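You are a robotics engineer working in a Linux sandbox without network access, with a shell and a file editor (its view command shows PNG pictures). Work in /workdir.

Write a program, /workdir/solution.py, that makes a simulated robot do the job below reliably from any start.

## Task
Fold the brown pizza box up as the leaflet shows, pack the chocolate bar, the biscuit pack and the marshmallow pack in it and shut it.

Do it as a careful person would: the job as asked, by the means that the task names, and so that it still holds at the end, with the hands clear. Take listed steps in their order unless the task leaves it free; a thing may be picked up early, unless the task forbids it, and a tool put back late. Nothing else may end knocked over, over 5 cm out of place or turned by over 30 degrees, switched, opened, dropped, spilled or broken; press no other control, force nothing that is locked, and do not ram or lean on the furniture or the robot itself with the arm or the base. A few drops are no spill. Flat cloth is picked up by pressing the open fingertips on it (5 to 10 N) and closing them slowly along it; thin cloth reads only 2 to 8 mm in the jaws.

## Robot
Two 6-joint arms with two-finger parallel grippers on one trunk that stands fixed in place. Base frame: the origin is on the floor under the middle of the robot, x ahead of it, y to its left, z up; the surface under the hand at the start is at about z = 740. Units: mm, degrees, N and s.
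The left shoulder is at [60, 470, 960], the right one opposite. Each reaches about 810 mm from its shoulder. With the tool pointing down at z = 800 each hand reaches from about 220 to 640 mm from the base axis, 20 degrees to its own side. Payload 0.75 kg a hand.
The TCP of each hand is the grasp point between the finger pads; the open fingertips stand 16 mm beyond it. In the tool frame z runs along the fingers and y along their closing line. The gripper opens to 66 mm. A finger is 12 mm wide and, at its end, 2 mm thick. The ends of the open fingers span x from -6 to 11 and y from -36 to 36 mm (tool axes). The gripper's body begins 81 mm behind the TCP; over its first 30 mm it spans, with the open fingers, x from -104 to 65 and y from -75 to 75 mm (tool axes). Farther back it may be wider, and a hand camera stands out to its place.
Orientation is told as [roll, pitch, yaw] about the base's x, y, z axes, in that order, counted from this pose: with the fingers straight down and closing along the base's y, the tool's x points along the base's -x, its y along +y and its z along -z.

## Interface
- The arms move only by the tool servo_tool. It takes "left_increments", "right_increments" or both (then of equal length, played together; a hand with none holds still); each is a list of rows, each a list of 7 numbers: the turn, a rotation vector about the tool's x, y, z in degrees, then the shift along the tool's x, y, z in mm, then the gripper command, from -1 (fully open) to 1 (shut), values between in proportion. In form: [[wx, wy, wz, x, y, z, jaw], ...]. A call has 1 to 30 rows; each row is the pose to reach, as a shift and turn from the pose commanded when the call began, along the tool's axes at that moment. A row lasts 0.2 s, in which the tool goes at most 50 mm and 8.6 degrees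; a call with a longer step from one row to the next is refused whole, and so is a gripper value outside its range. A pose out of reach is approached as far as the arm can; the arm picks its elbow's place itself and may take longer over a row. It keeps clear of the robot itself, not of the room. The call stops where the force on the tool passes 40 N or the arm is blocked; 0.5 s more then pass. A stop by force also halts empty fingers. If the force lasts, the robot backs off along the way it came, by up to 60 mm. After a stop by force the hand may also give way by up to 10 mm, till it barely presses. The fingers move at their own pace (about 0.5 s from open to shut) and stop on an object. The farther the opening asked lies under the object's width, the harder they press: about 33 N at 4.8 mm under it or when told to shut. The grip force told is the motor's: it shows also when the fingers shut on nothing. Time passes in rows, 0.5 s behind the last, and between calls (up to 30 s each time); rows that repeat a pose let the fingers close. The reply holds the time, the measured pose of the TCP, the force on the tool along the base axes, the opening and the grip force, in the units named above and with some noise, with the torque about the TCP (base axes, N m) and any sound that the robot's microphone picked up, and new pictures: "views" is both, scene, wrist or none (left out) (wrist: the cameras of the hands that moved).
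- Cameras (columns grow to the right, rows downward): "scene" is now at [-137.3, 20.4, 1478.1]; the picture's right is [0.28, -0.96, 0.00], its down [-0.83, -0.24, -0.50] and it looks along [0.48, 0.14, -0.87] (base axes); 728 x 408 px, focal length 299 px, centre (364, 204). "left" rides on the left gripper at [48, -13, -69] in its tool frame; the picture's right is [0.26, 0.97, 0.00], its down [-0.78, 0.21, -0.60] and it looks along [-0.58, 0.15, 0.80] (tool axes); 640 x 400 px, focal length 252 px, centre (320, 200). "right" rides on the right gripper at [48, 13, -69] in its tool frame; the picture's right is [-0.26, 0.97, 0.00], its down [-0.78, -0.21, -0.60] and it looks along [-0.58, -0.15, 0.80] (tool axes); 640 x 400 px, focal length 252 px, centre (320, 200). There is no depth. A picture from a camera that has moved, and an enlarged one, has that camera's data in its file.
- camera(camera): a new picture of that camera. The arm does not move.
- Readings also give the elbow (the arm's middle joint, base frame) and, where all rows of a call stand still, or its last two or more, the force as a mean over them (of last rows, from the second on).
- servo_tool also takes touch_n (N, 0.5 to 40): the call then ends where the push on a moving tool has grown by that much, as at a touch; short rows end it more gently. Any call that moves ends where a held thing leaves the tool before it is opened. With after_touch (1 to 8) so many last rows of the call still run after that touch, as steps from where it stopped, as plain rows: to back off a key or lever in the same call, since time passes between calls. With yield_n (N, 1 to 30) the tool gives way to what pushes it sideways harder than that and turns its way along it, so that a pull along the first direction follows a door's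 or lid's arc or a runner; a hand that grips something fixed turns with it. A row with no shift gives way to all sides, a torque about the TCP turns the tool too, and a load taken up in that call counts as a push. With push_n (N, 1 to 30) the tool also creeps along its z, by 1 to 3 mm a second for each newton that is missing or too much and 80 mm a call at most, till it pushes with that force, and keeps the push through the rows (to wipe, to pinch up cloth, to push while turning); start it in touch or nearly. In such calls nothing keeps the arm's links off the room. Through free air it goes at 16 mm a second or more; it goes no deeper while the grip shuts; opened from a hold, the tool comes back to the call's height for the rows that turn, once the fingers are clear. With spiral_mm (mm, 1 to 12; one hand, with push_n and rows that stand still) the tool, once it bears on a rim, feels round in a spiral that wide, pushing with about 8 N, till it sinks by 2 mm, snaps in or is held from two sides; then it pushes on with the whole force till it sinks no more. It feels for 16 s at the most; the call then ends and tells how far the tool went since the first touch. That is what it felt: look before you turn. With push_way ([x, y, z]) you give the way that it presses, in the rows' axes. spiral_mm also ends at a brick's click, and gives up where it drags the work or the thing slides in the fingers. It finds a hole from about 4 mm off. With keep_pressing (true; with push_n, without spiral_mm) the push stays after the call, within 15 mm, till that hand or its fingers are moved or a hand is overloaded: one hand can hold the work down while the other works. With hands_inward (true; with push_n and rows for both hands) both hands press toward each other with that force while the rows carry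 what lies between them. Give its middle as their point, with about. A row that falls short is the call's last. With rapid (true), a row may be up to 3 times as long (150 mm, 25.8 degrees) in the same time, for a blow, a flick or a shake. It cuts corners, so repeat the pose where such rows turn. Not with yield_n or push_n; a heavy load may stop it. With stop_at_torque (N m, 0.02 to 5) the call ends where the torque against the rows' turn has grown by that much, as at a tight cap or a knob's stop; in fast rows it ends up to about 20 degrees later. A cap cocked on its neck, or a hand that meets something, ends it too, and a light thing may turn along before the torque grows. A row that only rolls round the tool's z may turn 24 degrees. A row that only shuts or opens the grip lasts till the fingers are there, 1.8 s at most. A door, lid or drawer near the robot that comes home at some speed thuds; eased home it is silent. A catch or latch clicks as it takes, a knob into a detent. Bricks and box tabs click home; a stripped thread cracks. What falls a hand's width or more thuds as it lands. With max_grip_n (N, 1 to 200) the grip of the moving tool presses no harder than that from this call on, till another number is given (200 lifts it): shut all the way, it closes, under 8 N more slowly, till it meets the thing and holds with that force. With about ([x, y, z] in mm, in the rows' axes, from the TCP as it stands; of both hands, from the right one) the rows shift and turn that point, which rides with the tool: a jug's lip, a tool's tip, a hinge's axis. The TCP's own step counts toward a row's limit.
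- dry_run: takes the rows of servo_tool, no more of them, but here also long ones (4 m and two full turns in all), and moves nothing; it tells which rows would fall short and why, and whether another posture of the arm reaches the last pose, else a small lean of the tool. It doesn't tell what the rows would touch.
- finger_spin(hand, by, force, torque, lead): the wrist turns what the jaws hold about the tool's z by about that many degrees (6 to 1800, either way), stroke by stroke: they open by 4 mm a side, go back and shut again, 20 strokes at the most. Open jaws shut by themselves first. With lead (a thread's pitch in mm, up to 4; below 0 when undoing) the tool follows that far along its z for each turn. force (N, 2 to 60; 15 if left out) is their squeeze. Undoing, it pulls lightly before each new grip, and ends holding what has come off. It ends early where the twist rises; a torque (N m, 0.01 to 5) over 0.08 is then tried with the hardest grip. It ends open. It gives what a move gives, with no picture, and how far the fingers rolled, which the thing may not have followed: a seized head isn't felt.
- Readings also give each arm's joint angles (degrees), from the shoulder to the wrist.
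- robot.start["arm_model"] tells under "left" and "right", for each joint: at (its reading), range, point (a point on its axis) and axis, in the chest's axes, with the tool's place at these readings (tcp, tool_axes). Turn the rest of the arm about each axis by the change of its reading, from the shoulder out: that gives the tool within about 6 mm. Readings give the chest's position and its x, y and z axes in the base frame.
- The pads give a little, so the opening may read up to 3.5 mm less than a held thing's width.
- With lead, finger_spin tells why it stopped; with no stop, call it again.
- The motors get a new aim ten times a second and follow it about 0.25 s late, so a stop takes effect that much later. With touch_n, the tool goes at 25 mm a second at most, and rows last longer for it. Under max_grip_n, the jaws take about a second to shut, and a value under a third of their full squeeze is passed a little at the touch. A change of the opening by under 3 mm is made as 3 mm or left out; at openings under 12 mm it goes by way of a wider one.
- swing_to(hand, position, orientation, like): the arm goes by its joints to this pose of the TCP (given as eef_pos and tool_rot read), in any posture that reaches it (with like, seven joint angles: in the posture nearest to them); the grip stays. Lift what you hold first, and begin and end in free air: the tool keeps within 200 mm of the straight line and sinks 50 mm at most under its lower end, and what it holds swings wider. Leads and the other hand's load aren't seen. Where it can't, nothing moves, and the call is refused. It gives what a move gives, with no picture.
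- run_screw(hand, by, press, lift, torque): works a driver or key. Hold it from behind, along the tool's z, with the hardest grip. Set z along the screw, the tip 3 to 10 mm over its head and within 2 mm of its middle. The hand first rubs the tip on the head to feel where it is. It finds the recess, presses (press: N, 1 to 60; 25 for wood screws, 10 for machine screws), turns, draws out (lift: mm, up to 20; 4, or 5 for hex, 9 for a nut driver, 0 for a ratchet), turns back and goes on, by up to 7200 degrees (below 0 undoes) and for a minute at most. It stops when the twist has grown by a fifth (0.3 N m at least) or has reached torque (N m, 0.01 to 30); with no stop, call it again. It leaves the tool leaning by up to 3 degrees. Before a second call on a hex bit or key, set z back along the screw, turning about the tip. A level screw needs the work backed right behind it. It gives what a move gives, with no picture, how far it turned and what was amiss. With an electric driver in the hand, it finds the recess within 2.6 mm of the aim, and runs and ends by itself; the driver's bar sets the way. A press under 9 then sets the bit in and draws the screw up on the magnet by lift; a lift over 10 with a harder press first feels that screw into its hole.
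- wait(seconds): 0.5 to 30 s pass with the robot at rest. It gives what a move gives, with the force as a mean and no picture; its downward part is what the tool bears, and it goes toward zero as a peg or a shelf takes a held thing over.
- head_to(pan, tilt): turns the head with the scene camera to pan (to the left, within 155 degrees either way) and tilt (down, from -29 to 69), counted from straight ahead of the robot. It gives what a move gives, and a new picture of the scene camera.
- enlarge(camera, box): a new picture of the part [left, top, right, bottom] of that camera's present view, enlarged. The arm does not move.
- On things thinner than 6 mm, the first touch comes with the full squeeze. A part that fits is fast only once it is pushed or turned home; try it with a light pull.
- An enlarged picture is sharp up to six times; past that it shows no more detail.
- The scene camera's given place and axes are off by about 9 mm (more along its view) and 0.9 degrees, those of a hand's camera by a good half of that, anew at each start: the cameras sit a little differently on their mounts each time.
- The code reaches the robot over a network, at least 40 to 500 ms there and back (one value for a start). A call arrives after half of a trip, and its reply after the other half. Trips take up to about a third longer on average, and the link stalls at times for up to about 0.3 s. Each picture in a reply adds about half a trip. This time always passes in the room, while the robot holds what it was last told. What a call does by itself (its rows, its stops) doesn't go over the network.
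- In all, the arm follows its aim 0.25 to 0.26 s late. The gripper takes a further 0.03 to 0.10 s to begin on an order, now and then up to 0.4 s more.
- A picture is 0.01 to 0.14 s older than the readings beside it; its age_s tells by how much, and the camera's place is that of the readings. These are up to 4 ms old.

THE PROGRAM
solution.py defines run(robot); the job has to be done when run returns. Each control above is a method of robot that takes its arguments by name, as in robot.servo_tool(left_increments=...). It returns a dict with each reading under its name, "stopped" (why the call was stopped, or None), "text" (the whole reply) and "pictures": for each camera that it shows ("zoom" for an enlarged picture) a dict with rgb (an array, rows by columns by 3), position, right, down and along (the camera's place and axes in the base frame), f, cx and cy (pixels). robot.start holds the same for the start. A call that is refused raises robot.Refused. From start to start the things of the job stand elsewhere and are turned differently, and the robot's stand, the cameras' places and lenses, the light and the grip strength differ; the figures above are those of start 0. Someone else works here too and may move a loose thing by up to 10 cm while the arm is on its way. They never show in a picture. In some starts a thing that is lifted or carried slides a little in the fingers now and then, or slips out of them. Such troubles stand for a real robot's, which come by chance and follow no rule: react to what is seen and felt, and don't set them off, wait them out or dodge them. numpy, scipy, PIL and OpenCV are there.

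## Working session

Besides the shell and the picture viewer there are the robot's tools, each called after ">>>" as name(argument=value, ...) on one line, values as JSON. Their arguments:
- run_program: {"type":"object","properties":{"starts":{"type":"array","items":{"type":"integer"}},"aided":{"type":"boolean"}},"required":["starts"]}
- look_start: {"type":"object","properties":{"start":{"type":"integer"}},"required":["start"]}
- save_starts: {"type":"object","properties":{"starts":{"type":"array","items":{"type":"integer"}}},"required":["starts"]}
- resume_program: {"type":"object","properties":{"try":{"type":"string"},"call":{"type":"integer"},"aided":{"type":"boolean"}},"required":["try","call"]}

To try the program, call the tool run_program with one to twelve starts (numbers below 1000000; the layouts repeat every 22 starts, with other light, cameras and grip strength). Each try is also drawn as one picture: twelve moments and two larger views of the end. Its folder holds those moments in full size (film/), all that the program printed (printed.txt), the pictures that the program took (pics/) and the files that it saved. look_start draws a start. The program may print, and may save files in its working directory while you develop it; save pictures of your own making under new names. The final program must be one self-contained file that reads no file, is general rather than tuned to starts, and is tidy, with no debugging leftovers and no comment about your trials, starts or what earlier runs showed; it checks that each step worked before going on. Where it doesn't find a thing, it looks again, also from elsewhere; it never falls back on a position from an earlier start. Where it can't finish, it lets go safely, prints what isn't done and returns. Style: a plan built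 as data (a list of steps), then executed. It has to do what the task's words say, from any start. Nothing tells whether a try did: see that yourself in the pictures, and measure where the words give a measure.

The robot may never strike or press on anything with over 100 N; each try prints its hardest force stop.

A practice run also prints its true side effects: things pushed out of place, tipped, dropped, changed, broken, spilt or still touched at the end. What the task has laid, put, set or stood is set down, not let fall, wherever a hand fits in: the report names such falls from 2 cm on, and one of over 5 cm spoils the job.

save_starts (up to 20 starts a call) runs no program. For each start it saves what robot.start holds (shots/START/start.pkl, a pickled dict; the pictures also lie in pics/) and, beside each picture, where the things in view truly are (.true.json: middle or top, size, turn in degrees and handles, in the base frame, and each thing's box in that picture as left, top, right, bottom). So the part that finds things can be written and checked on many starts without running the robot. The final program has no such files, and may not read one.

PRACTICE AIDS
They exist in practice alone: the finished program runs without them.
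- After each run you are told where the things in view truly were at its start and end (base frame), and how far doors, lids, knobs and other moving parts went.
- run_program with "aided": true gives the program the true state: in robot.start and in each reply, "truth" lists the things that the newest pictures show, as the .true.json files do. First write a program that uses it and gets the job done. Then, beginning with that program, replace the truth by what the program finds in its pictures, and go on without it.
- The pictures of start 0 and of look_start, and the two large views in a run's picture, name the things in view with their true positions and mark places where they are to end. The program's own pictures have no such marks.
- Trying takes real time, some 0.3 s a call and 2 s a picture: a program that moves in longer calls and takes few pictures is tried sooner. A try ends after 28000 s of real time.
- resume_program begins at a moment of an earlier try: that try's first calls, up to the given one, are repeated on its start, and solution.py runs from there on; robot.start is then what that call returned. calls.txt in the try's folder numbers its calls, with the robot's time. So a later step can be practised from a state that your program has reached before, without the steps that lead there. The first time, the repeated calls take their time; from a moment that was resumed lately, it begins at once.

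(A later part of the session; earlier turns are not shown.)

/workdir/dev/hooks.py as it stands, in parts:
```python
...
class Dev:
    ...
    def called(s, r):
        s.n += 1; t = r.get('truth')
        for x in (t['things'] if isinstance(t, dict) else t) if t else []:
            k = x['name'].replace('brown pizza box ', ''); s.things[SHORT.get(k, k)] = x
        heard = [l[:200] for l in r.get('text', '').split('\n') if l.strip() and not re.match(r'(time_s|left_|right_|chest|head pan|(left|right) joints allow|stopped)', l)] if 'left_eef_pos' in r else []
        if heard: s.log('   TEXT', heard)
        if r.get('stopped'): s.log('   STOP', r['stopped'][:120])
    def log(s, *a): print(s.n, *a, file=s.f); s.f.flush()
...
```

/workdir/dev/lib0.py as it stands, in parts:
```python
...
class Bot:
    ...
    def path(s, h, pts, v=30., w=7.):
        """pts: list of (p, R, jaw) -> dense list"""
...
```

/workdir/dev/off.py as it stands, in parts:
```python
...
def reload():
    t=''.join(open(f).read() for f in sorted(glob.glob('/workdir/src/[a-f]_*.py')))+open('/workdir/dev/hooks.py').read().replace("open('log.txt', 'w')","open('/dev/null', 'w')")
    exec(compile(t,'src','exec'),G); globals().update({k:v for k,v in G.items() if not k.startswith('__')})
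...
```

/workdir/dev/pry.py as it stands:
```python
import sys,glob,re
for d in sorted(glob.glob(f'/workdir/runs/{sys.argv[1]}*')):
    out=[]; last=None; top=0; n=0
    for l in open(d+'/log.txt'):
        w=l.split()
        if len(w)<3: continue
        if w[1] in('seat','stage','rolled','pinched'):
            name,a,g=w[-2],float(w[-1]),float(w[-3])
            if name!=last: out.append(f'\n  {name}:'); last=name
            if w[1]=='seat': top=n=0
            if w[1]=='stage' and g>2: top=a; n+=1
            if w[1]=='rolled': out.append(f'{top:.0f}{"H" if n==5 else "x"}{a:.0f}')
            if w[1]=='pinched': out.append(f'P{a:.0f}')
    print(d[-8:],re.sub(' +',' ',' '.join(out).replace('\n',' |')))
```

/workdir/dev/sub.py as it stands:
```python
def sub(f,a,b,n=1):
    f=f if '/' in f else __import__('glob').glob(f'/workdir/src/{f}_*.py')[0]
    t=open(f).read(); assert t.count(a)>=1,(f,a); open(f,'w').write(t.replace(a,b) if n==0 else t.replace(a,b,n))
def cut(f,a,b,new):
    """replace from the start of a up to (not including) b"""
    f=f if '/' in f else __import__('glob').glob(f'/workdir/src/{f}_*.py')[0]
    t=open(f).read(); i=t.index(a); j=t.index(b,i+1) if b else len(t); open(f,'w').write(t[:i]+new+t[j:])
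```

```bash
cd /workdir && ./S 080 "TROUBLE|STOP|TEXT.*reach|calibrated|hand off|poor" 230 | grep -v "marshmallow pack is no" | grep -v "not to be seen" | sed 's/<run_path>\.//; s/TROUBLE perform/TR/'; python3 dev/pry.py 080
```

```text
# 080_start38
9 calibrated [[89, 100, 89, 84, 98], [98, 91, 72, 98, 91]] [-1.7 0.5 -0.7 2.6 -0. 0.8] [-0.3 -0.3 0.4 -0.7 2.7 -0.7]
86 STOP stopped in row 10 (right hand): the held thing left the tool; the commanded pose is now the measured one
100 hand off right [-0.7 1.7 -0.9] 0.99
187 poor hand fit 0.53
238 hand off right [-0. -1.6 -1.8] 0.92
274 STOP stopped in row 30 (left hand): the held thing left the tool; the commanded pose is now the measured one
398 hand off right [2. 1.5 0.2] 0.9
451 poor hand fit 0.57
463 poor hand fit 0.46
# 080_start40
9 calibrated [[96, 98, 93, 93, 97], [96, 96, 98, 95, 98]] [-0.8 0.5 -0.5 3.6 0.7 3.5] [-0.3 0.4 -0.4 1.6 -0.2 2. ]
93 hand off right [-2.1 1.2 1.6] 0.91
138 STOP stopped in row 1 (right hand): the held thing left the tool; the commanded pose is now the measured one
182 poor hand fit 0.42
230 hand off left [-1.1 -0.6 1.7] 0.93
446 poor hand fit 0.55
# 080_start43
9 calibrated [[98, 95, 98, 90, 95], [98, 95, 87, 86, 94]] [-0.2 -0.2 0. 0.6 1.7 1.2] [-0.7 0.2 -0.4 2.3 1.7 1.1]
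165 poor hand fit 0.49
455 poor hand fit 0.52
# 080_start45
9 calibrated [[96, 97, 91, 92, 96], [100, 97, 100, 98, 100]] [-0.1 0.6 -0.4 2.8 2.3 -2.5] [-0.5 -0. -0.1 3.8 -0.7 3.4]
139 STOP stopped in row 1 (right hand): the held thing left the tool; the commanded pose is now the measured one
185 poor hand fit 0.58
236 hand off right [0.5 -0.9 -2. ] 0.93
274 STOP stopped in row 30 (left hand): the held thing left the tool; the commanded pose is now the measured one
382 STOP stopped in row 3 (right hand): the force on the tool passed its limit at 46 N (the readings are from after the stop); th
397 STOP stopped in row 5 (right hand): the force on the tool passed its limit at 60 N (the readings are from after the stop); th
453 hand off left [1.6 0.5 -1.2] 0.63
461 TR pack pick_up close_look Failed: the biscuit pack is no longer where it was
471 poor hand fit 0.48
# 080_start49
9 calibrated [[98, 99, 86, 96, 91], [91, 95, 95, 86, 96]] [1. -0.5 0.2 -3.2 -0.5 1.5] [-0.9 -0. 0.2 1.2 -0.5 -1.5]
183 hand off right [-1.1 0.4 2.5] 0.93
218 hand off right [0.1 -2.1 0.6] 0.91
474 poor hand fit 0.52
# 080_start50
9 calibrated [[100, 95, 91, 95, 89], [100, 99, 98, 97, 96]] [0.5 -0.3 0.3 -0.8 3.3 1.9] [-0.3 -0.1 0.3 2. 1.2 0.8]
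97 hand off right [-1.8 1.2 1. ] 0.91
261 TEXT ['right hand out of reach, approached as far as the arm can: row 15 (row 15: the arm would meet the other arm; short by 20.0 mm and 0.0 degrees)']
261 TR roll_inner lock_tabs go_over move Stopped: a move ended early: right hand out of reach, approached as far as the arm can: row 15 (row 15: the arm would meet the other arm; short by 20.0 mm and 0.0 de
# 080_start56
# 080_start57
9 calibrated [[100, 97, 96, 92, 82], [100, 85, 93, 95, 91]] [1.1 -0.2 -0. -3.6 0.6 0.3] [0.2 0.6 -0.8 -1.7 1.3 -1.2]
111 hand off right [-1.8 1.3 1.2] 0.91
184 poor hand fit 0.48
459 poor hand fit 0.58
# 080_start61
9 calibrated [[97, 93, 97, 97, 93], [100, 95, 90, 91, 98]] [1.1 -0.4 0.8 -2.2 -1.5 0.2] [-0.4 -0. -0.2 2.3 -0.7 0.5]
181 poor hand fit 0.49
232 hand off right [-0.6 -0.7 -1.8] 0.92
449 hand off left [1.4 -0. -1.5] 0.91
# 080_start64
9 calibrated [[98, 95, 95, 100, 100], [100, 84, 98, 100, 90]] [0.1 -0.2 0. -1. -1.2 -5. ] [0.8 0.3 -0.1 -2.5 -1.3 0.2]
31 TEXT ['left hand out of reach, approached as far as the arm can: row 10 (row 10: joint 6 at its end (1 is at the shoulder); short by 17.0 mm and 7.0 degrees)']
31 TR drag clear move Stopped: a move ended early: left hand out of reach, approached as far as the arm can: row 10 (row 10: joint 6 at its end (1 is at the shoulder); short by 17.0 mm and 7.0 degrees)
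87 hand off right [2.8 -1.1 -0.2] 0.88
137 STOP stopped in row 10 (right hand): the held thing left the tool; the commanded pose is now the measured one
280 hand off right [-0.8 5.1 -1.1] 0.96
289 TR stand_side stand take Failed: the left side could not be lifted
412 hand off right [-1.2 -2.1 1.1] 0.63
428 hand off right [-1.8 1.5 -0.8] 0.88
431 hand off left [-1.2 -1.8 -1.6] 0.96
463 hand off right [0.7 -1. -2. ] 0.88
521 hand off right [-1.8 -0.5 1.3] 1.0
537 STOP stopped in row 13 (right hand): the force on the tool passed its limit at 40 N (the readings are from after the stop); t
537 TR raise_back take pinch move Stopped: a move ended early: stopped in row 13 (right hand): the force on the tool passed its limit at 40 N (the readings are from after the stop); the commanded pose is no
564 hand off right [-0.3 2. 0.5] 0.67
670 hand off right [2.3 -0.5 -0.6] 0.8
682 hand off right [-0.5 -2.8 -2.8] 0.96
749 poor hand fit 0.43
780 STOP stopped in row 11 (left hand): the force on the tool passed its limit at 40 N (the readings are from after the stop); th
780 TR stand_wing stand take pinch move Stopped: a move ended early: stopped in row 11 (left hand): the force on the tool passed its limit at 40 N (the readings are from after the stop); the commanded pose 
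790 poor hand fit 0.27
801 poor hand fit 0.36
812 STOP stopped in row 6 (right hand): the held thing left the tool; the commanded pose is now the measured one
819 TR stand_wing stand Failed: the right wing does not stay upright
827 hand off right [-0.8 -2.9 -0.3] 0.93
850 hand off right [2.2 0.1 -0.7] 0.82
877 poor hand fit 0.56
_start38  | rs: 41H17 59H28 P89 | ls: 25x8 49H22 66H33 P89 | inner: 40H17 P73 | flap: 42H17 P87 | lw: 29x14 55H26 P89 | rw: 46H20 P88
_start40  | rs: 40H17 58H28 P88 | ls: 26x6 47H21 63H32 P89 | inner: 35H13 P76 | flap: 42H17 P88 | lw: 28x9 50H22 P89 | rw: 43H19 P88
_start43  | rs: 45H19 61H31 P90 | ls: 41H16 59H29 P88 | inner: 34H13 P75 | flap: 42H17 P88 | lw: 28x12 54H25 P89 | rw: 46H20 P88
_start45  | rs: 40H16 58H28 P88 | ls: 24x6 46H21 62H32 P82 | inner: 37H15 P74 | flap: 41H17 P88 | lw: 40H16 P82 | rw: 14x0 9x2 42H19 P68
_start49  | rs: 41H16 58H28 P89 | ls: 40H15 57H27 P89 | inner: 21x15 38x22 46x27 P70 | flap: 42H17 P88 | lw: 28x12 54H25 P89 | rw: 45H20 P89
_start50  | rs: 40H16 58H28 P86 | ls: 40H16 58H28 P89 | inner: 41H17 P70
_start56 
_start57  | rs: 25x11 51H23 47x33 P88 | ls: 40H16 58H28 P87 | inner: 23x13 P75 | flap: 42H17 P88 | lw: 28x10 51H24 P90 | rw: 45H20 P88
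_start61  | rs: 43H19 61H30 P90 | ls: 24x7 48H21 62H31 P87 | inner: 40H16 P73 | flap: 41H17 P88 | lw: 26x8 48H22 P89 | rw: 45H20 P88
_start64  | rs: 22x8 47H21 62H32 P87 | ls: 0x0 14x0 14x0 0x0 9x0 0x1 0x0 9x0 0x1 15x2 19x4 25x11 51H23 P88 | inner: 39H15 P74 | flap: 41H17 52x41 56x41 0x41 58x41 55x41 55x41 58x41 0x41 P83 | lw: 18x2 27x8 49H22 P89 | rw: 27x16 58H27 0x34 P80 P89
```

```bash
cd /workdir && sed -n '/== 2/,/== 3/p' runs/080_start64/log.txt | sed 's/  */ /g; s/\[ /[/g' | cut -c1-190 | head -24; echo; sed -n '/== 3/,/== 4/p' runs/080_start64/log.txt | sed 's/  */ /g; s/\[ /[/g' | cut -c1-150 | head -48
```

```text
10 == 2 stand the right side up t 32.6
14 hold [0. 6.2 -7.9] l [-32 -70 1] [34 -71 1] F [-4 0 11] w 66.0 g 0.0
20 hold [0. -6.2 -7.9] r [11 218 -1] [-55 218 -1] F [-1 -4 11] w 66.0 g 0.0
22 dragged [-32.1 -25. 12.2] [4 5 10] [-5 5 15] [-13.8 -16. 1.7] [12.4 -9.8 4.4]
24 dragged [-22.5 -10. 5.4] [4 3 9] [-6 4 16] [-11.7 -12.3 1.7] [10.1 -10.7 4.3]
26 dragged [-18.2 -6.4 4.2] [3 3 10] [-2 7 16] [-14.4 -13.7 1.7] [8.9 -11.9 4. ]
28 dragged [-15.7 -4.8 3.6] [4 4 11] [-3 6 16] [-18.8 -15.5 2.2] [7.6 -11.8 3.9]
30 dragged [-13.9 -3.6 3.3] [4 2 7] [0 5 15] [-18. -12.3 1.4] [6.9 -11.3 3.7]
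31 TEXT ['left hand out of reach, approached as far as the arm can: row 10 (row 10: joint 6 at its end (1 is at the shoulder); short by 17.0 mm and 7.0 degrees)']
31 TROUBLE perform drag clear move <run_path>.Stopped: a move ended early: left hand out of reach, approached as far as the arm can: row 10 (row 10: joint 6 at its end (1 is at the shoulder)
31 exc l [84 -7 154] [143 21 151] F [-2 0 -3] w 66.0 g 0.0
31 exc r [-13 265 151] [-70 232 150] F [-1 0 -3] w 66.0 g 0.1
31 box [431.9 -40.4 178.7] 0.97 [433.0, -37.0, 742.0] 179.0 0 
40 hold [0. 6.2 -7.9] l [-31 -71 1] [35 -71 1] F [0 1 10] w 66.0 g 0.0
45 hold [0. -6.2 -7.9] r [9 218 -1] [-57 218 -1] F [-6 -1 11] w 66.0 g 0.0
47 dragged [-12.8 -3.5 3.2] [3 2 12] [5 3 11] [-5.9 -9.4 1.7] [0. 2.2 3.7]
49 dragged [-10.4 -3. 2.9] [5 3 12] [3 3 11] [-12.3 -14.6 1.6] [0.6 2. 3.6]
51 dragged [-9.7 -2.7 2.7] [5 4 12] [3 2 11] [-17.1 -17.4 1.6] [0.9 2.3 3.5]
53 dragged [-9. -2.4 2.5] [4 4 11] [1 0 12] [-18.1 -17.4 1.9] [1.4 2.5 3.6]
55 dragged [-8.3 -2.1 2.4] [5 4 13] [-1 1 14] [-19.1 -18.4 2. ] [1.6 2.6 3.3]
58 dragged box [426.5 -41.9 179.6] 0.98 [428.0, -39.0, 742.0] 180.0 0 
62 hold [0. 6.2 -7.9] l [-31 -71 1] [35 -71 1] F [-2 2 9] w 65.8 g 0.0
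67 hold [0. -6.2 -7.9] r [9 217 -1] [-57 218 -1] F [-6 -2 11] w 65.8 g 0.1
69 dragged [-8. -2.1 2.3] [1 0 10] [1 3 12] [-3.8 -6.2 1.9] [1.5 2.1 3.8]

165 == 3 stand the left side up t 320.8
170 hold [0. 6.2 -7.9] l [-31 -127 1] [34 -127 1] F [-4 6 18] w 65.8 g 0.0
170 base [0. -0.6 -0.8] [0. -0.8 0.6]
180 seat -0.2 -29 r [-82 59 0] [-147 61 -2] F [-2 -2 19] w 65.5 g 0.0 ls 0.1
182 stage r [-88 62 0] [-131 63 4] F [-3 -1 16] w 43.0 g 0.1 ls 0.2
183 rolled r [-83 58 27] [-149 58 27] F [-7 -2 -1] w 66.0 g 0.0 ls 0.2
193 seat -0.6 -34 r [-79 59 1] [-145 61 -2] F [-5 -2 21] w 65.5 g 0.1 ls 0.2
195 stage r [-80 60 0] [-141 61 5] F [-12 -7 16] w 60.4 g 11.1 ls 9.1
196 stage r [-80 61 1] [-139 62 10] F [-11 -6 19] w 59.7 g 11.3 ls 13.6
197 stage r [-81 61 0] [-124 61 11] F [3 3 25] w 43.9 g 0.2 ls 0.1
198 rolled r [-82 56 29] [-148 57 29] F [6 2 1] w 65.8 g 0.1 ls 0.1
208 seat -0.5 -33 r [-80 58 0] [-145 60 -2] F [-4 -4 20] w 65.2 g 0.1 ls 0.1
210 stage r [-80 60 0] [-140 62 5] F [-11 -6 16] w 59.8 g 11.6 ls 8.8
211 stage r [-81 61 1] [-139 62 10] F [-12 -8 15] w 59.2 g 11.4 ls 14.2
212 stage r [-82 61 0] [-123 61 11] F [-1 0 22] w 42.3 g 0.1 ls 0.1
213 rolled r [-82 57 27] [-148 57 27] F [5 1 1] w 65.8 g 0.1 ls 0.1
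222 seat -0.5 -29 r [-79 58 1] [-145 59 -2] F [-3 -2 19] w 65.7 g 0.1 ls 0.1
224 stage r [-86 62 0] [-131 63 4] F [-6 -3 14] w 45.4 g 0.1 ls 0.2
225 rolled r [-81 57 28] [-146 57 28] F [-7 -2 -2] w 65.5 g 0.0 ls 0.2
235 seat -0.5 -33 r [-82 58 1] [-147 61 -1] F [-4 -3 20] w 65.0 g 0.1 ls 0.2
237 stage r [-85 61 1] [-140 62 6] F [-12 -7 13] w 55.4 g 10.6 ls 8.7
238 stage r [-86 62 1] [-130 63 8] F [-7 -4 21] w 44.2 g 0.1 ls 0.0
239 rolled r [-83 56 29] [-149 56 30] F [5 2 1] w 66.0 g 0.1 ls 0.0
250 seat 0.2 -31 r [-80 59 1] [-145 62 -1] F [-5 -4 19] w 65.7 g 0.1 ls 0.0
252 stage r [-84 62 1] [-126 62 4] F [-2 -1 17] w 42.1 g 0.1 ls 0.8
253 rolled r [-82 58 30] [-147 57 30] F [-4 -2 -2] w 65.7 g 0.0 ls 0.8
262 seat -0.2 -27 r [-82 57 1] [-147 59 -1] F [-5 -3 18] w 65.5 g 0.1 ls 0.8
264 stage r [-89 61 1] [-132 62 5] F [-6 -3 14] w 42.4 g 0.0 ls 0.2
265 rolled r [-82 58 23] [-148 58 23] F [-5 -3 -2] w 66.0 g 0.0 ls 0.2
274 seat -0.5 -36 r [-81 58 2] [-146 61 -1] F [-6 -4 20] w 65.4 g 0.0 ls 0.2
276 stage r [-83 61 2] [-140 62 7] F [-11 -7 14] w 57.8 g 11.8 ls 9.2
277 stage r [-83 61 1] [-126 61 8] F [-4 -2 22] w 43.6 g 0.1 ls 0.0
278 rolled r [-83 56 32] [-149 55 33] F [5 3 1] w 66.0 g 0.1 ls 0.0
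280 hand off right [-0.8 5.1 -1.1] 0.96
286 seat -0.2 -28 r [-80 59 1] [-145 61 -1] F [-2 -3 18] w 65.5 g 0.1 ls 0.0
288 stage r [-89 63 1] [-130 64 4] F [-5 -1 15] w 41.2 g 0.1 ls 0.6
289 rolled r [-81 58 27] [-147 58 28] F [-5 -2 -2] w 65.8 g 0.1 ls 0.6
289 TROUBLE perform stand_side stand take <run_path>.Failed: the left side could not be lifted
289 exc l [-31 -130 1] [34 -127 1] F [0 0 23] w 65.8 g 0.0
289 exc r [-81 58 27] [-147 58 28] F [-5 -2 -2] w 65.8 g 0.1
289 box [414. -44.8 176.4] 0.96 [415.0, -42.0, 742.0] 177.0 0 rim 0~0/1 rfe -41~0/-39 rbe -42~0/-39
297 hold [0. 6.2 -7.9] l [-30 -70 1] [36 -71 1] F [0 1 10] w 65.8 g 0.0
300 hold [0. -6.2 -7.9] r [9 216 2] [-57 217 1] F [0 0 8] w 66.0 g 1.0
302 dragged [-0.2 -3.9 1.6] [0 1 5] [-3 0 2] [-0.1 -3.5 1.7] [0.9 -1.6 0.8]
304 dragged [-0.9 -3.5 1.2] [1 2 8] [-4 0 4] [-2.3 -6.8 1.7] [0.7 -1.6 0.6]
307 dragged box [418.9 -40.5 180.8] 0.97 [420.0, -38.0, 742.0] 181.0 0 rim 0~0/1 rfe -41~0/-39 rbe -42~0/-39
312 hold [0. 6.2 -7.9] l [-33 -127 1] [33 -127 1] F [-5 5 19] w 65.8 g 0.3
312 base [0. -0.3 -1. ] [0. 1. -0.3]
```

```bash
cd /workdir && sed -n '/== 10/,/== 11/p' runs/080_start64/log.txt | sed 's/  */ /g; s/\[ /[/g' | cut -c1-200 | head -42; echo; sed -n '/== 12/,/== 13/p' runs/080_start64/log.txt | sed 's/  */ /g; s/\[ /[/g' | cut -c1-200 | head -46
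```

```text
515 == 10 crease the back wall and fold the flap t 1037.2
519 hold [0. 5. -8.7] l [-33 23 1] [33 23 1] F [-2 5 21] w 66.0 g 0.1
521 hand off right [-1.8 -0.5 1.3] 1.0
528 seat -1.8 -37 r [4 388 -1] [3 322 1] F [-2 0 19] w 66.0 g 0.0 flap 0.1
530 stage r [4 372 6] [4 326 2] F [2 2 23] w 45.8 g 12.3 flap 8.6
531 stage r [4 371 10] [4 327 2] F [5 3 27] w 45.4 g 11.1 flap 14.2
532 stage r [4 370 14] [3 327 2] F [5 3 29] w 45.1 g 12.5 flap 20.2
533 stage r [3 369 18] [3 327 2] F [5 2 30] w 44.9 g 11.4 flap 25.6
534 stage r [3 363 29] [2 331 4] F [4 4 19] w 40.0 g 11.0 flap 41.3
535 rolled r [-1 387 29] [-1 322 29] F [-5 -1 -3] w 65.5 g 0.0 flap 16.9
536 pried box [420. -42.8 181.4] 1.0 [420.0, -40.0, 741.0] 181.0 0 rim 90~1/85 inner 90~1/94 flap 17~2/17 rbe 85~2/83 lbe 85~1/85
537 TEXT ['stops so far: 1, the hardest at 40 N']
537 STOP stopped in row 13 (right hand): the force on the tool passed its limit at 40 N (the readings are from after the stop); t
537 TROUBLE perform raise_back take pinch move <run_path>.Stopped: a move ended early: stopped in row 13 (right hand): the force on the tool passed its limit at 40 N (the readings are from after the s
537 exc l [-34 23 1] [32 23 2] F [-4 4 2] w 65.8 g 0.0
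537 exc r [0 357 25] [-1 349 25] F [0 0 5] w 7.6 g 24.2
537 box [420. -42.8 181.4] 1.0 [420.0, -39.0, 741.0] 182.0 0 rim 90~1/85 inner 90~1/94 flap 17~2/50 rbe 85~2/83 lbe 85~1/85
538 TEXT ['stops so far: 1, the hardest at 40 N']
539 TEXT ['stops so far: 1, the hardest at 40 N']
540 TEXT ['stops so far: 1, the hardest at 40 N']
542 TEXT ['stops so far: 1, the hardest at 40 N']
544 TEXT ['stops so far: 1, the hardest at 40 N']
545 TEXT ['stops so far: 1, the hardest at 40 N']
546 TEXT ['stops so far: 1, the hardest at 40 N']
546 hold [0. 5. -8.7] l [-31 22 1] [34 21 1] F [0 2 24] w 65.8 g 0.0
547 TEXT ['stops so far: 1, the hardest at 40 N']
549 TEXT ['stops so far: 1, the hardest at 40 N']
550 TEXT ['stops so far: 1, the hardest at 40 N']
551 TEXT ['stops so far: 1, the hardest at 40 N']
552 TEXT ['stops so far: 1, the hardest at 40 N']
553 TEXT ['stops so far: 1, the hardest at 40 N']
554 TEXT ['stops so far: 1, the hardest at 40 N']
555 TEXT ['stops so far: 1, the hardest at 40 N']
555 seat -1.8 -39 r [4 388 0] [3 322 2] F [-3 0 22] w 66.0 g 0.2 flap 25.2
556 TEXT ['stops so far: 1, the hardest at 40 N']
557 TEXT ['stops so far: 1, the hardest at 40 N']
557 stage r [4 366 5] [3 328 2] F [1 0 23] w 38.4 g 11.6 flap 33.9
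558 TEXT ['stops so far: 1, the hardest at 40 N']
558 stage r [3 365 9] [3 328 3] F [1 1 27] w 37.9 g 12.4 flap 39.7
559 TEXT ['stops so far: 1, the hardest at 40 N']
559 stage r [3 364 13] [3 328 3] F [3 2 27] w 37.4 g 10.6 flap 45.7
560 TEXT ['stops so far: 1, the hardest at 40 N']

727 == 12 fold the right wing t 1450.6
728 TEXT ['stops so far: 1, the hardest at 40 N']
730 TEXT ['stops so far: 1, the hardest at 40 N']
731 TEXT ['stops so far: 1, the hardest at 40 N']
731 hold [0. 5. -8.7] l [-32 4 1] [34 4 1] F [-4 4 9] w 66.0 g 0.1
732 TEXT ['stops so far: 1, the hardest at 40 N']
734 TEXT ['stops so far: 1, the hardest at 40 N']
735 TEXT ['stops so far: 1, the hardest at 40 N']
736 TEXT ['stops so far: 1, the hardest at 40 N']
736 hold [0. -3.7 -9.3] r [9 216 0] [-56 216 0] F [-2 -1 10] w 65.7 g 0.1
737 TEXT ['stops so far: 1, the hardest at 40 N']
738 dragged [0.4 -4.8 2.1] [-3 4 7] [-7 -1 14] [-0.6 -3.4 1.6] [7. -1.7 3. ]
739 TEXT ['stops so far: 1, the hardest at 40 N']
740 dragged [-1.7 -2.8 0.8] [-5 8 10] [-6 1 13] [-2.4 -5.6 1.8] [7.2 -2.7 3.1]
741 TEXT ['stops so far: 1, the hardest at 40 N']
742 dragged box [419.8 -41.4 181.1] 0.82 [420.0, -38.0, 742.0] 181.0 0 rim 90~1/85 inner 90~1/94 back 2~1/0 lid -3~1/-0 flap 52~1/51 rbe 85~2/83 lbe 85~0/85 lw 102~1/92
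743 TEXT ['stops so far: 1, the hardest at 40 N']
745 TEXT ['stops so far: 1, the hardest at 40 N']
746 TEXT ['stops so far: 1, the hardest at 40 N']
747 TEXT ['stops so far: 1, the hardest at 40 N']
747 hold [0. 5. -8.7] l [-33 23 1] [33 23 1] F [-5 8 19] w 65.8 g 0.0
747 base [0. 0. -1.] [0. -1. 0.]
748 TEXT ['stops so far: 1, the hardest at 40 N']
749 poor hand fit 0.43
750 TEXT ['stops so far: 1, the hardest at 40 N']
751 TEXT ['stops so far: 1, the hardest at 40 N']
752 TEXT ['stops so far: 1, the hardest at 40 N']
753 TEXT ['stops so far: 1, the hardest at 40 N']
754 TEXT ['stops so far: 1, the hardest at 40 N']
755 TEXT ['stops so far: 1, the hardest at 40 N']
756 TEXT ['stops so far: 1, the hardest at 40 N']
756 seat -1.7 -44 r [143 274 0] [77 275 2] F [-3 -1 19] w 66.0 g 1.0 rw 0.2
757 TEXT ['stops so far: 1, the hardest at 40 N']
758 TEXT ['stops so far: 1, the hardest at 40 N']
758 stage r [129 274 6] [81 274 2] F [7 2 31] w 48.4 g 11.5 rw 8.8
759 TEXT ['stops so far: 1, the hardest at 40 N']
759 stage r [128 274 10] [81 274 2] F [7 2 31] w 48.1 g 12.4 rw 14.6
760 TEXT ['stops so far: 1, the hardest at 40 N']
760 stage r [127 273 15] [81 274 2] F [8 3 33] w 47.7 g 11.1 rw 21.0
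761 TEXT ['stops so far: 1, the hardest at 40 N']
761 stage r [125 273 19] [81 273 2] F [9 2 33] w 47.2 g 12.0 rw 26.6
762 TEXT ['stops so far: 1, the hardest at 40 N']
762 stage r [109 273 24] [82 273 3] F [4 1 13] w 34.0 g 0.0 rw 15.6
763 TEXT ['stops so far: 1, the hardest at 40 N']
763 rolled r [142 272 29] [77 273 30] F [-3 -1 -2] w 65.8 g 0.1 rw 15.6
764 TEXT ['stops so far: 1, the hardest at 40 N']
```

```bash
cd /workdir && python3 - <<'E'
import sys; sys.path.insert(0,'dev')
from sub import *
sub('/workdir/dev/hooks.py',"|stopped)', l)]","|stopped|stops so far)', l)]")
E
L() { grep -v "stops so far" runs/$1/log.txt | awk -v a=$2 -v b=$3 '$1>=a && $1<=b' | sed 's/  */ /g; s/\[ /[/g; s/<run_path>.//' | cut -c1-${4:-180}; }; cat > L <<'E'
#!/bin/bash
# L RUN FROM TO [cols]
grep -v "stops so far" /workdir/runs/$1*/log.txt | awk -v a=$2 -v b=$3 '$1>=a && $1<=b' | sed 's/  */ /g; s/\[ /[/g; s/<run_path>.//' | cut -c1-${4:-180}
E
chmod +x L; ./L 080_start64 764 822 200; echo; ./L 080_start45 372 400; echo; ./L 080_start64 312 345 120
```

```text
771 seat -1.8 -32 r [145 272 0] [80 272 1] F [0 0 21] w 65.5 g 0.0 rw 15.6
773 stage r [129 272 6] [85 272 2] F [9 3 32] w 44.2 g 12.0 rw 23.6
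774 stage r [128 272 10] [85 272 2] F [8 3 30] w 43.5 g 11.8 rw 30.0
775 stage r [126 272 14] [85 272 2] F [9 2 31] w 43.2 g 10.9 rw 36.1
776 stage r [125 271 18] [85 271 3] F [8 3 29] w 42.8 g 11.6 rw 42.3
777 stage r [118 271 28] [89 271 4] F [12 3 20] w 37.9 g 12.0 rw 58.5
778 rolled r [144 271 27] [78 271 27] F [-3 -2 -2] w 65.8 g 0.0 rw 27.3
779 pried box [418.3 -39.5 181.4] 0.64 [418.0, -37.0, 741.0] 181.0 0 rim 90~1/85 inner 90~1/94 back 2~1/0 flap 52~1/51 rbe 85~2/83 rw 23~1/27 lbe 85~0/85 lw 101~1/92
780 STOP stopped in row 11 (left hand): the force on the tool passed its limit at 40 N (the readings are from after the stop); th
780 TROUBLE perform stand_wing stand take pinch move Stopped: a move ended early: stopped in row 11 (left hand): the force on the tool passed its limit at 40 N (the readings are from after the stop); 
780 exc l [-33 24 2] [33 24 2] F [-3 3 0] w 66.0 g 0.0
780 exc r [110 271 20] [100 271 20] F [0 0 3] w 9.2 g 10.4
780 box [418.3 -39.5 181.4] 0.64 [418.0, -37.0, 741.0] 181.0 0 rim 90~1/85 inner 90~1/94 back 2~1/1 lid -1~2/-2 flap 52~1/51 rbe 85~2/83 rw 23~1/64 lbe 85~0/85 lw 101~1/92
788 hold [0. 5. -8.7] l [-32 23 1] [34 23 1] F [0 3 17] w 65.8 g 0.1
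788 base [0. 0.6 -0.8] [-0. 0.8 0.6]
790 poor hand fit 0.27
797 seat -1.3 -34 r [78 272 1] [143 272 -1] F [0 2 20] w 65.5 g 0.0 rw 33.6
799 stage r [83 271 1] [119 270 3] F [2 2 22] w 35.2 g 1.1 rw 44.4
800 rolled r [77 272 28] [143 272 27] F [3 2 0] w 66.0 g 0.1 rw 33.5
801 poor hand fit 0.36
801 pried box [419. -39. 182.8] 0.36 [419.0, -36.0, 741.0] 183.0 0 rim 90~1/85 inner 90~1/94 back 8~2/5 lid -5~2/-1 flap 52~0/51 rbe 85~2/83 rw 23~1/34 lbe 86~0/85 lw 101~1/92
802 pinched r [89 272 32] [94 272 32] F [7 3 2] w 4.6 g 3.5 rw 80.1
806 bent 130 r [66 271 23] [67 271 24] F [3 3 3] w 1.9 g 32.9 rw 122.1
808 bent 164 r [52 270 5] [60 271 11] F [5 2 17] w 10.9 g 12.0 rw 153.5
809 excess -0.8 r [52 270 5] [60 271 11] F [5 2 17] w 10.9 g 12.0 rw 153.9
811 held r [51 270 4] [60 270 11] F [5 2 14] w 11.4 g 11.0 rw 154.3
812 STOP stopped in row 6 (right hand): the held thing left the tool; the commanded pose is now the measured one
814 bent 125 r [69 273 21] [71 273 22] F [-1 0 0] w 2.5 g 7.7 rw 120.4
816 bent 102 r [81 273 28] [83 273 28] F [-1 -1 -2] w 1.8 g 33.2 rw 98.9
819 gauge right wing 89.8 0.15 97.1 91.2
819 TROUBLE perform stand_wing stand Failed: the right wing does not stay upright
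819 exc l [119 -397 240] [93 -458 240] F [0 0 0] w 66.0 g 0.0
819 exc r [133 386 292] [149 322 292] F [-3 0 1] w 65.8 g 0.1
819 box [422.7 -41.4 182.5] 0.83 [423.0, -38.0, 742.0] 183.0 0 rim 90~1/85 inner 90~1/94 back 2~1/3 lid -1~1/-2 flap 52~0/51 rbe 85~2/83 lbe 86~0/85 lw 101~1/92

378 seat -2.2 -52 r [143 274 -1] [78 275 1] F [-6 -4 20] w 65.2 g 0.1 rw 0.5
380 stage r [131 274 5] [84 274 2] F [7 2 33] w 46.8 g 12.2 rw 8.4
381 stage r [130 274 10] [85 274 2] F [8 4 36] w 46.4 g 12.8 rw 14.3
382 STOP stopped in row 3 (right hand): the force on the tool passed its limit at 46 N (the readings are from after the stop); th
382 stage r [131 274 12] [86 273 3] F [-1 -1 0] w 46.8 g 0.1 rw 0.5
383 rolled r [144 274 27] [79 273 26] F [-4 -1 -3] w 65.9 g 0.0 rw 0.5
394 seat -1.7 -50 r [144 273 -1] [78 273 1] F [-4 -2 21] w 65.9 g 0.2 rw 0.5
396 stage r [131 273 6] [82 273 1] F [7 2 35] w 49.0 g 10.9 rw 8.9
397 STOP stopped in row 5 (right hand): the force on the tool passed its limit at 60 N (the readings are from after the stop); th
397 stage r [133 272 11] [84 273 2] F [2 0 4] w 50.0 g 0.1 rw 1.5
398 rolled r [144 273 26] [78 272 26] F [-3 -2 -2] w 65.9 g 0.1 rw 1.5

312 hold [0. 6.2 -7.9] l [-33 -127 1] [33 -127 1] F [-5 5 19] w 65.8 g 0.3
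312 base [0. -0.3 -1. ] [0. 1. -0.3]
319 seat -1.6 -29 r [-148 61 1] [-82 59 3] F [-9 -4 20] w 65.5 g 0.1 ls 0.6
321 stage r [-141 62 7] [-82 61 3] F [-12 -8 13] w 58.9 g 12.3 ls 9.1
322 stage r [-139 63 13] [-82 61 2] F [-13 -9 17] w 58.0 g 12.6 ls 14.7
323 stage r [-124 63 12] [-82 62 2] F [-3 -3 21] w 43.0 g 0.0 ls 2.1
324 rolled r [-151 59 30] [-85 59 29] F [8 5 1] w 66.0 g 0.0 ls 2.1
331 seat -1.6 -28 r [-146 59 0] [-80 58 3] F [-7 -4 19] w 65.8 g 0.2 ls 2.1
333 stage r [-141 60 8] [-82 60 2] F [-9 -7 12] w 58.3 g 12.2 ls 11.0
334 stage r [-138 61 12] [-82 61 2] F [-13 -9 16] w 57.3 g 10.7 ls 16.1
335 stage r [-135 64 16] [-85 63 2] F [-14 -8 13] w 52.6 g 8.7 ls 19.1
336 stage r [-125 65 17] [-85 64 2] F [-8 -6 16] w 42.4 g 0.0 ls 3.7
337 rolled r [-148 58 29] [-82 59 29] F [8 4 1] w 66.0 g 0.0 ls 3.7
344 seat -1.7 -27 r [-146 57 0] [-80 56 3] F [-2 -2 18] w 65.5 g 0.0 ls 3.7
```

```bash
cd /workdir && ./L 080_start64 559 640 130 | grep -v "^[0-9]* stage" | head -40; grep -c seat runs/080_start64/log.txt; ./L 080_start64 559 640 130 | grep stage | awk '{print $1, $(NF-4), $(NF-2), $NF}' | tr '\n' ';'
```

```text
562 rolled r [0 387 28] [0 321 28] F [-4 0 -3] w 65.7 g 0.1 flap 40.8
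564 hand off right [-0.3 2. 0.5] 0.67
570 seat -1.8 -32 r [2 388 0] [2 323 2] F [-2 0 19] w 65.7 g 0.1 flap 40.8
574 rolled r [0 388 28] [0 322 28] F [-4 -2 -2] w 65.8 g 0.1 flap 40.8
582 seat -1.7 -33 r [3 388 0] [2 323 2] F [-1 0 22] w 65.8 g 0.6 flap 40.8
586 rolled r [0 389 27] [0 323 27] F [-4 0 -3] w 65.8 g 0.0 flap 40.8
595 seat -1.5 -38 r [3 387 0] [1 321 2] F [-2 0 22] w 66.0 g 0.3 flap 40.8
599 rolled r [0 386 28] [0 320 28] F [-3 0 -1] w 65.5 g 0.1 flap 40.8
608 seat -1.8 -37 r [3 388 0] [2 322 2] F [-5 0 21] w 65.5 g 0.0 flap 40.8
612 rolled r [-1 388 29] [-1 322 29] F [-4 -1 -3] w 66.0 g 0.0 flap 40.8
621 seat -2.0 -36 r [1 388 0] [1 322 2] F [-6 0 21] w 65.8 g 0.1 flap 40.8
625 rolled r [-1 388 28] [0 322 28] F [-4 0 -1] w 66.0 g 0.0 flap 40.8
632 seat -1.7 -35 r [3 387 0] [2 321 2] F [-3 0 21] w 66.0 g 0.0 flap 40.8
636 rolled r [1 386 26] [1 320 27] F [-4 0 -2] w 65.7 g 0.1 flap 40.8
32
559 37.4 10.6 45.7;560 36.9 9.1 51.6;561 31.8 0.2 79.0;572 33.0 2.1 56.1;573 32.9 1.4 61.5;584 34.4 2.0 54.3;585 34.0 1.4 59.7;597 33.8 2.2 58.3;598 33.4 1.3 63.6;610 33.8 3.3 55.3;611 33.3 0.9 60.9;623 33.8 2.4 55.0;624 33.3 1.7 60.4;634 33.8 2.2 58.4;635 33.4 1.1 63.6;
```

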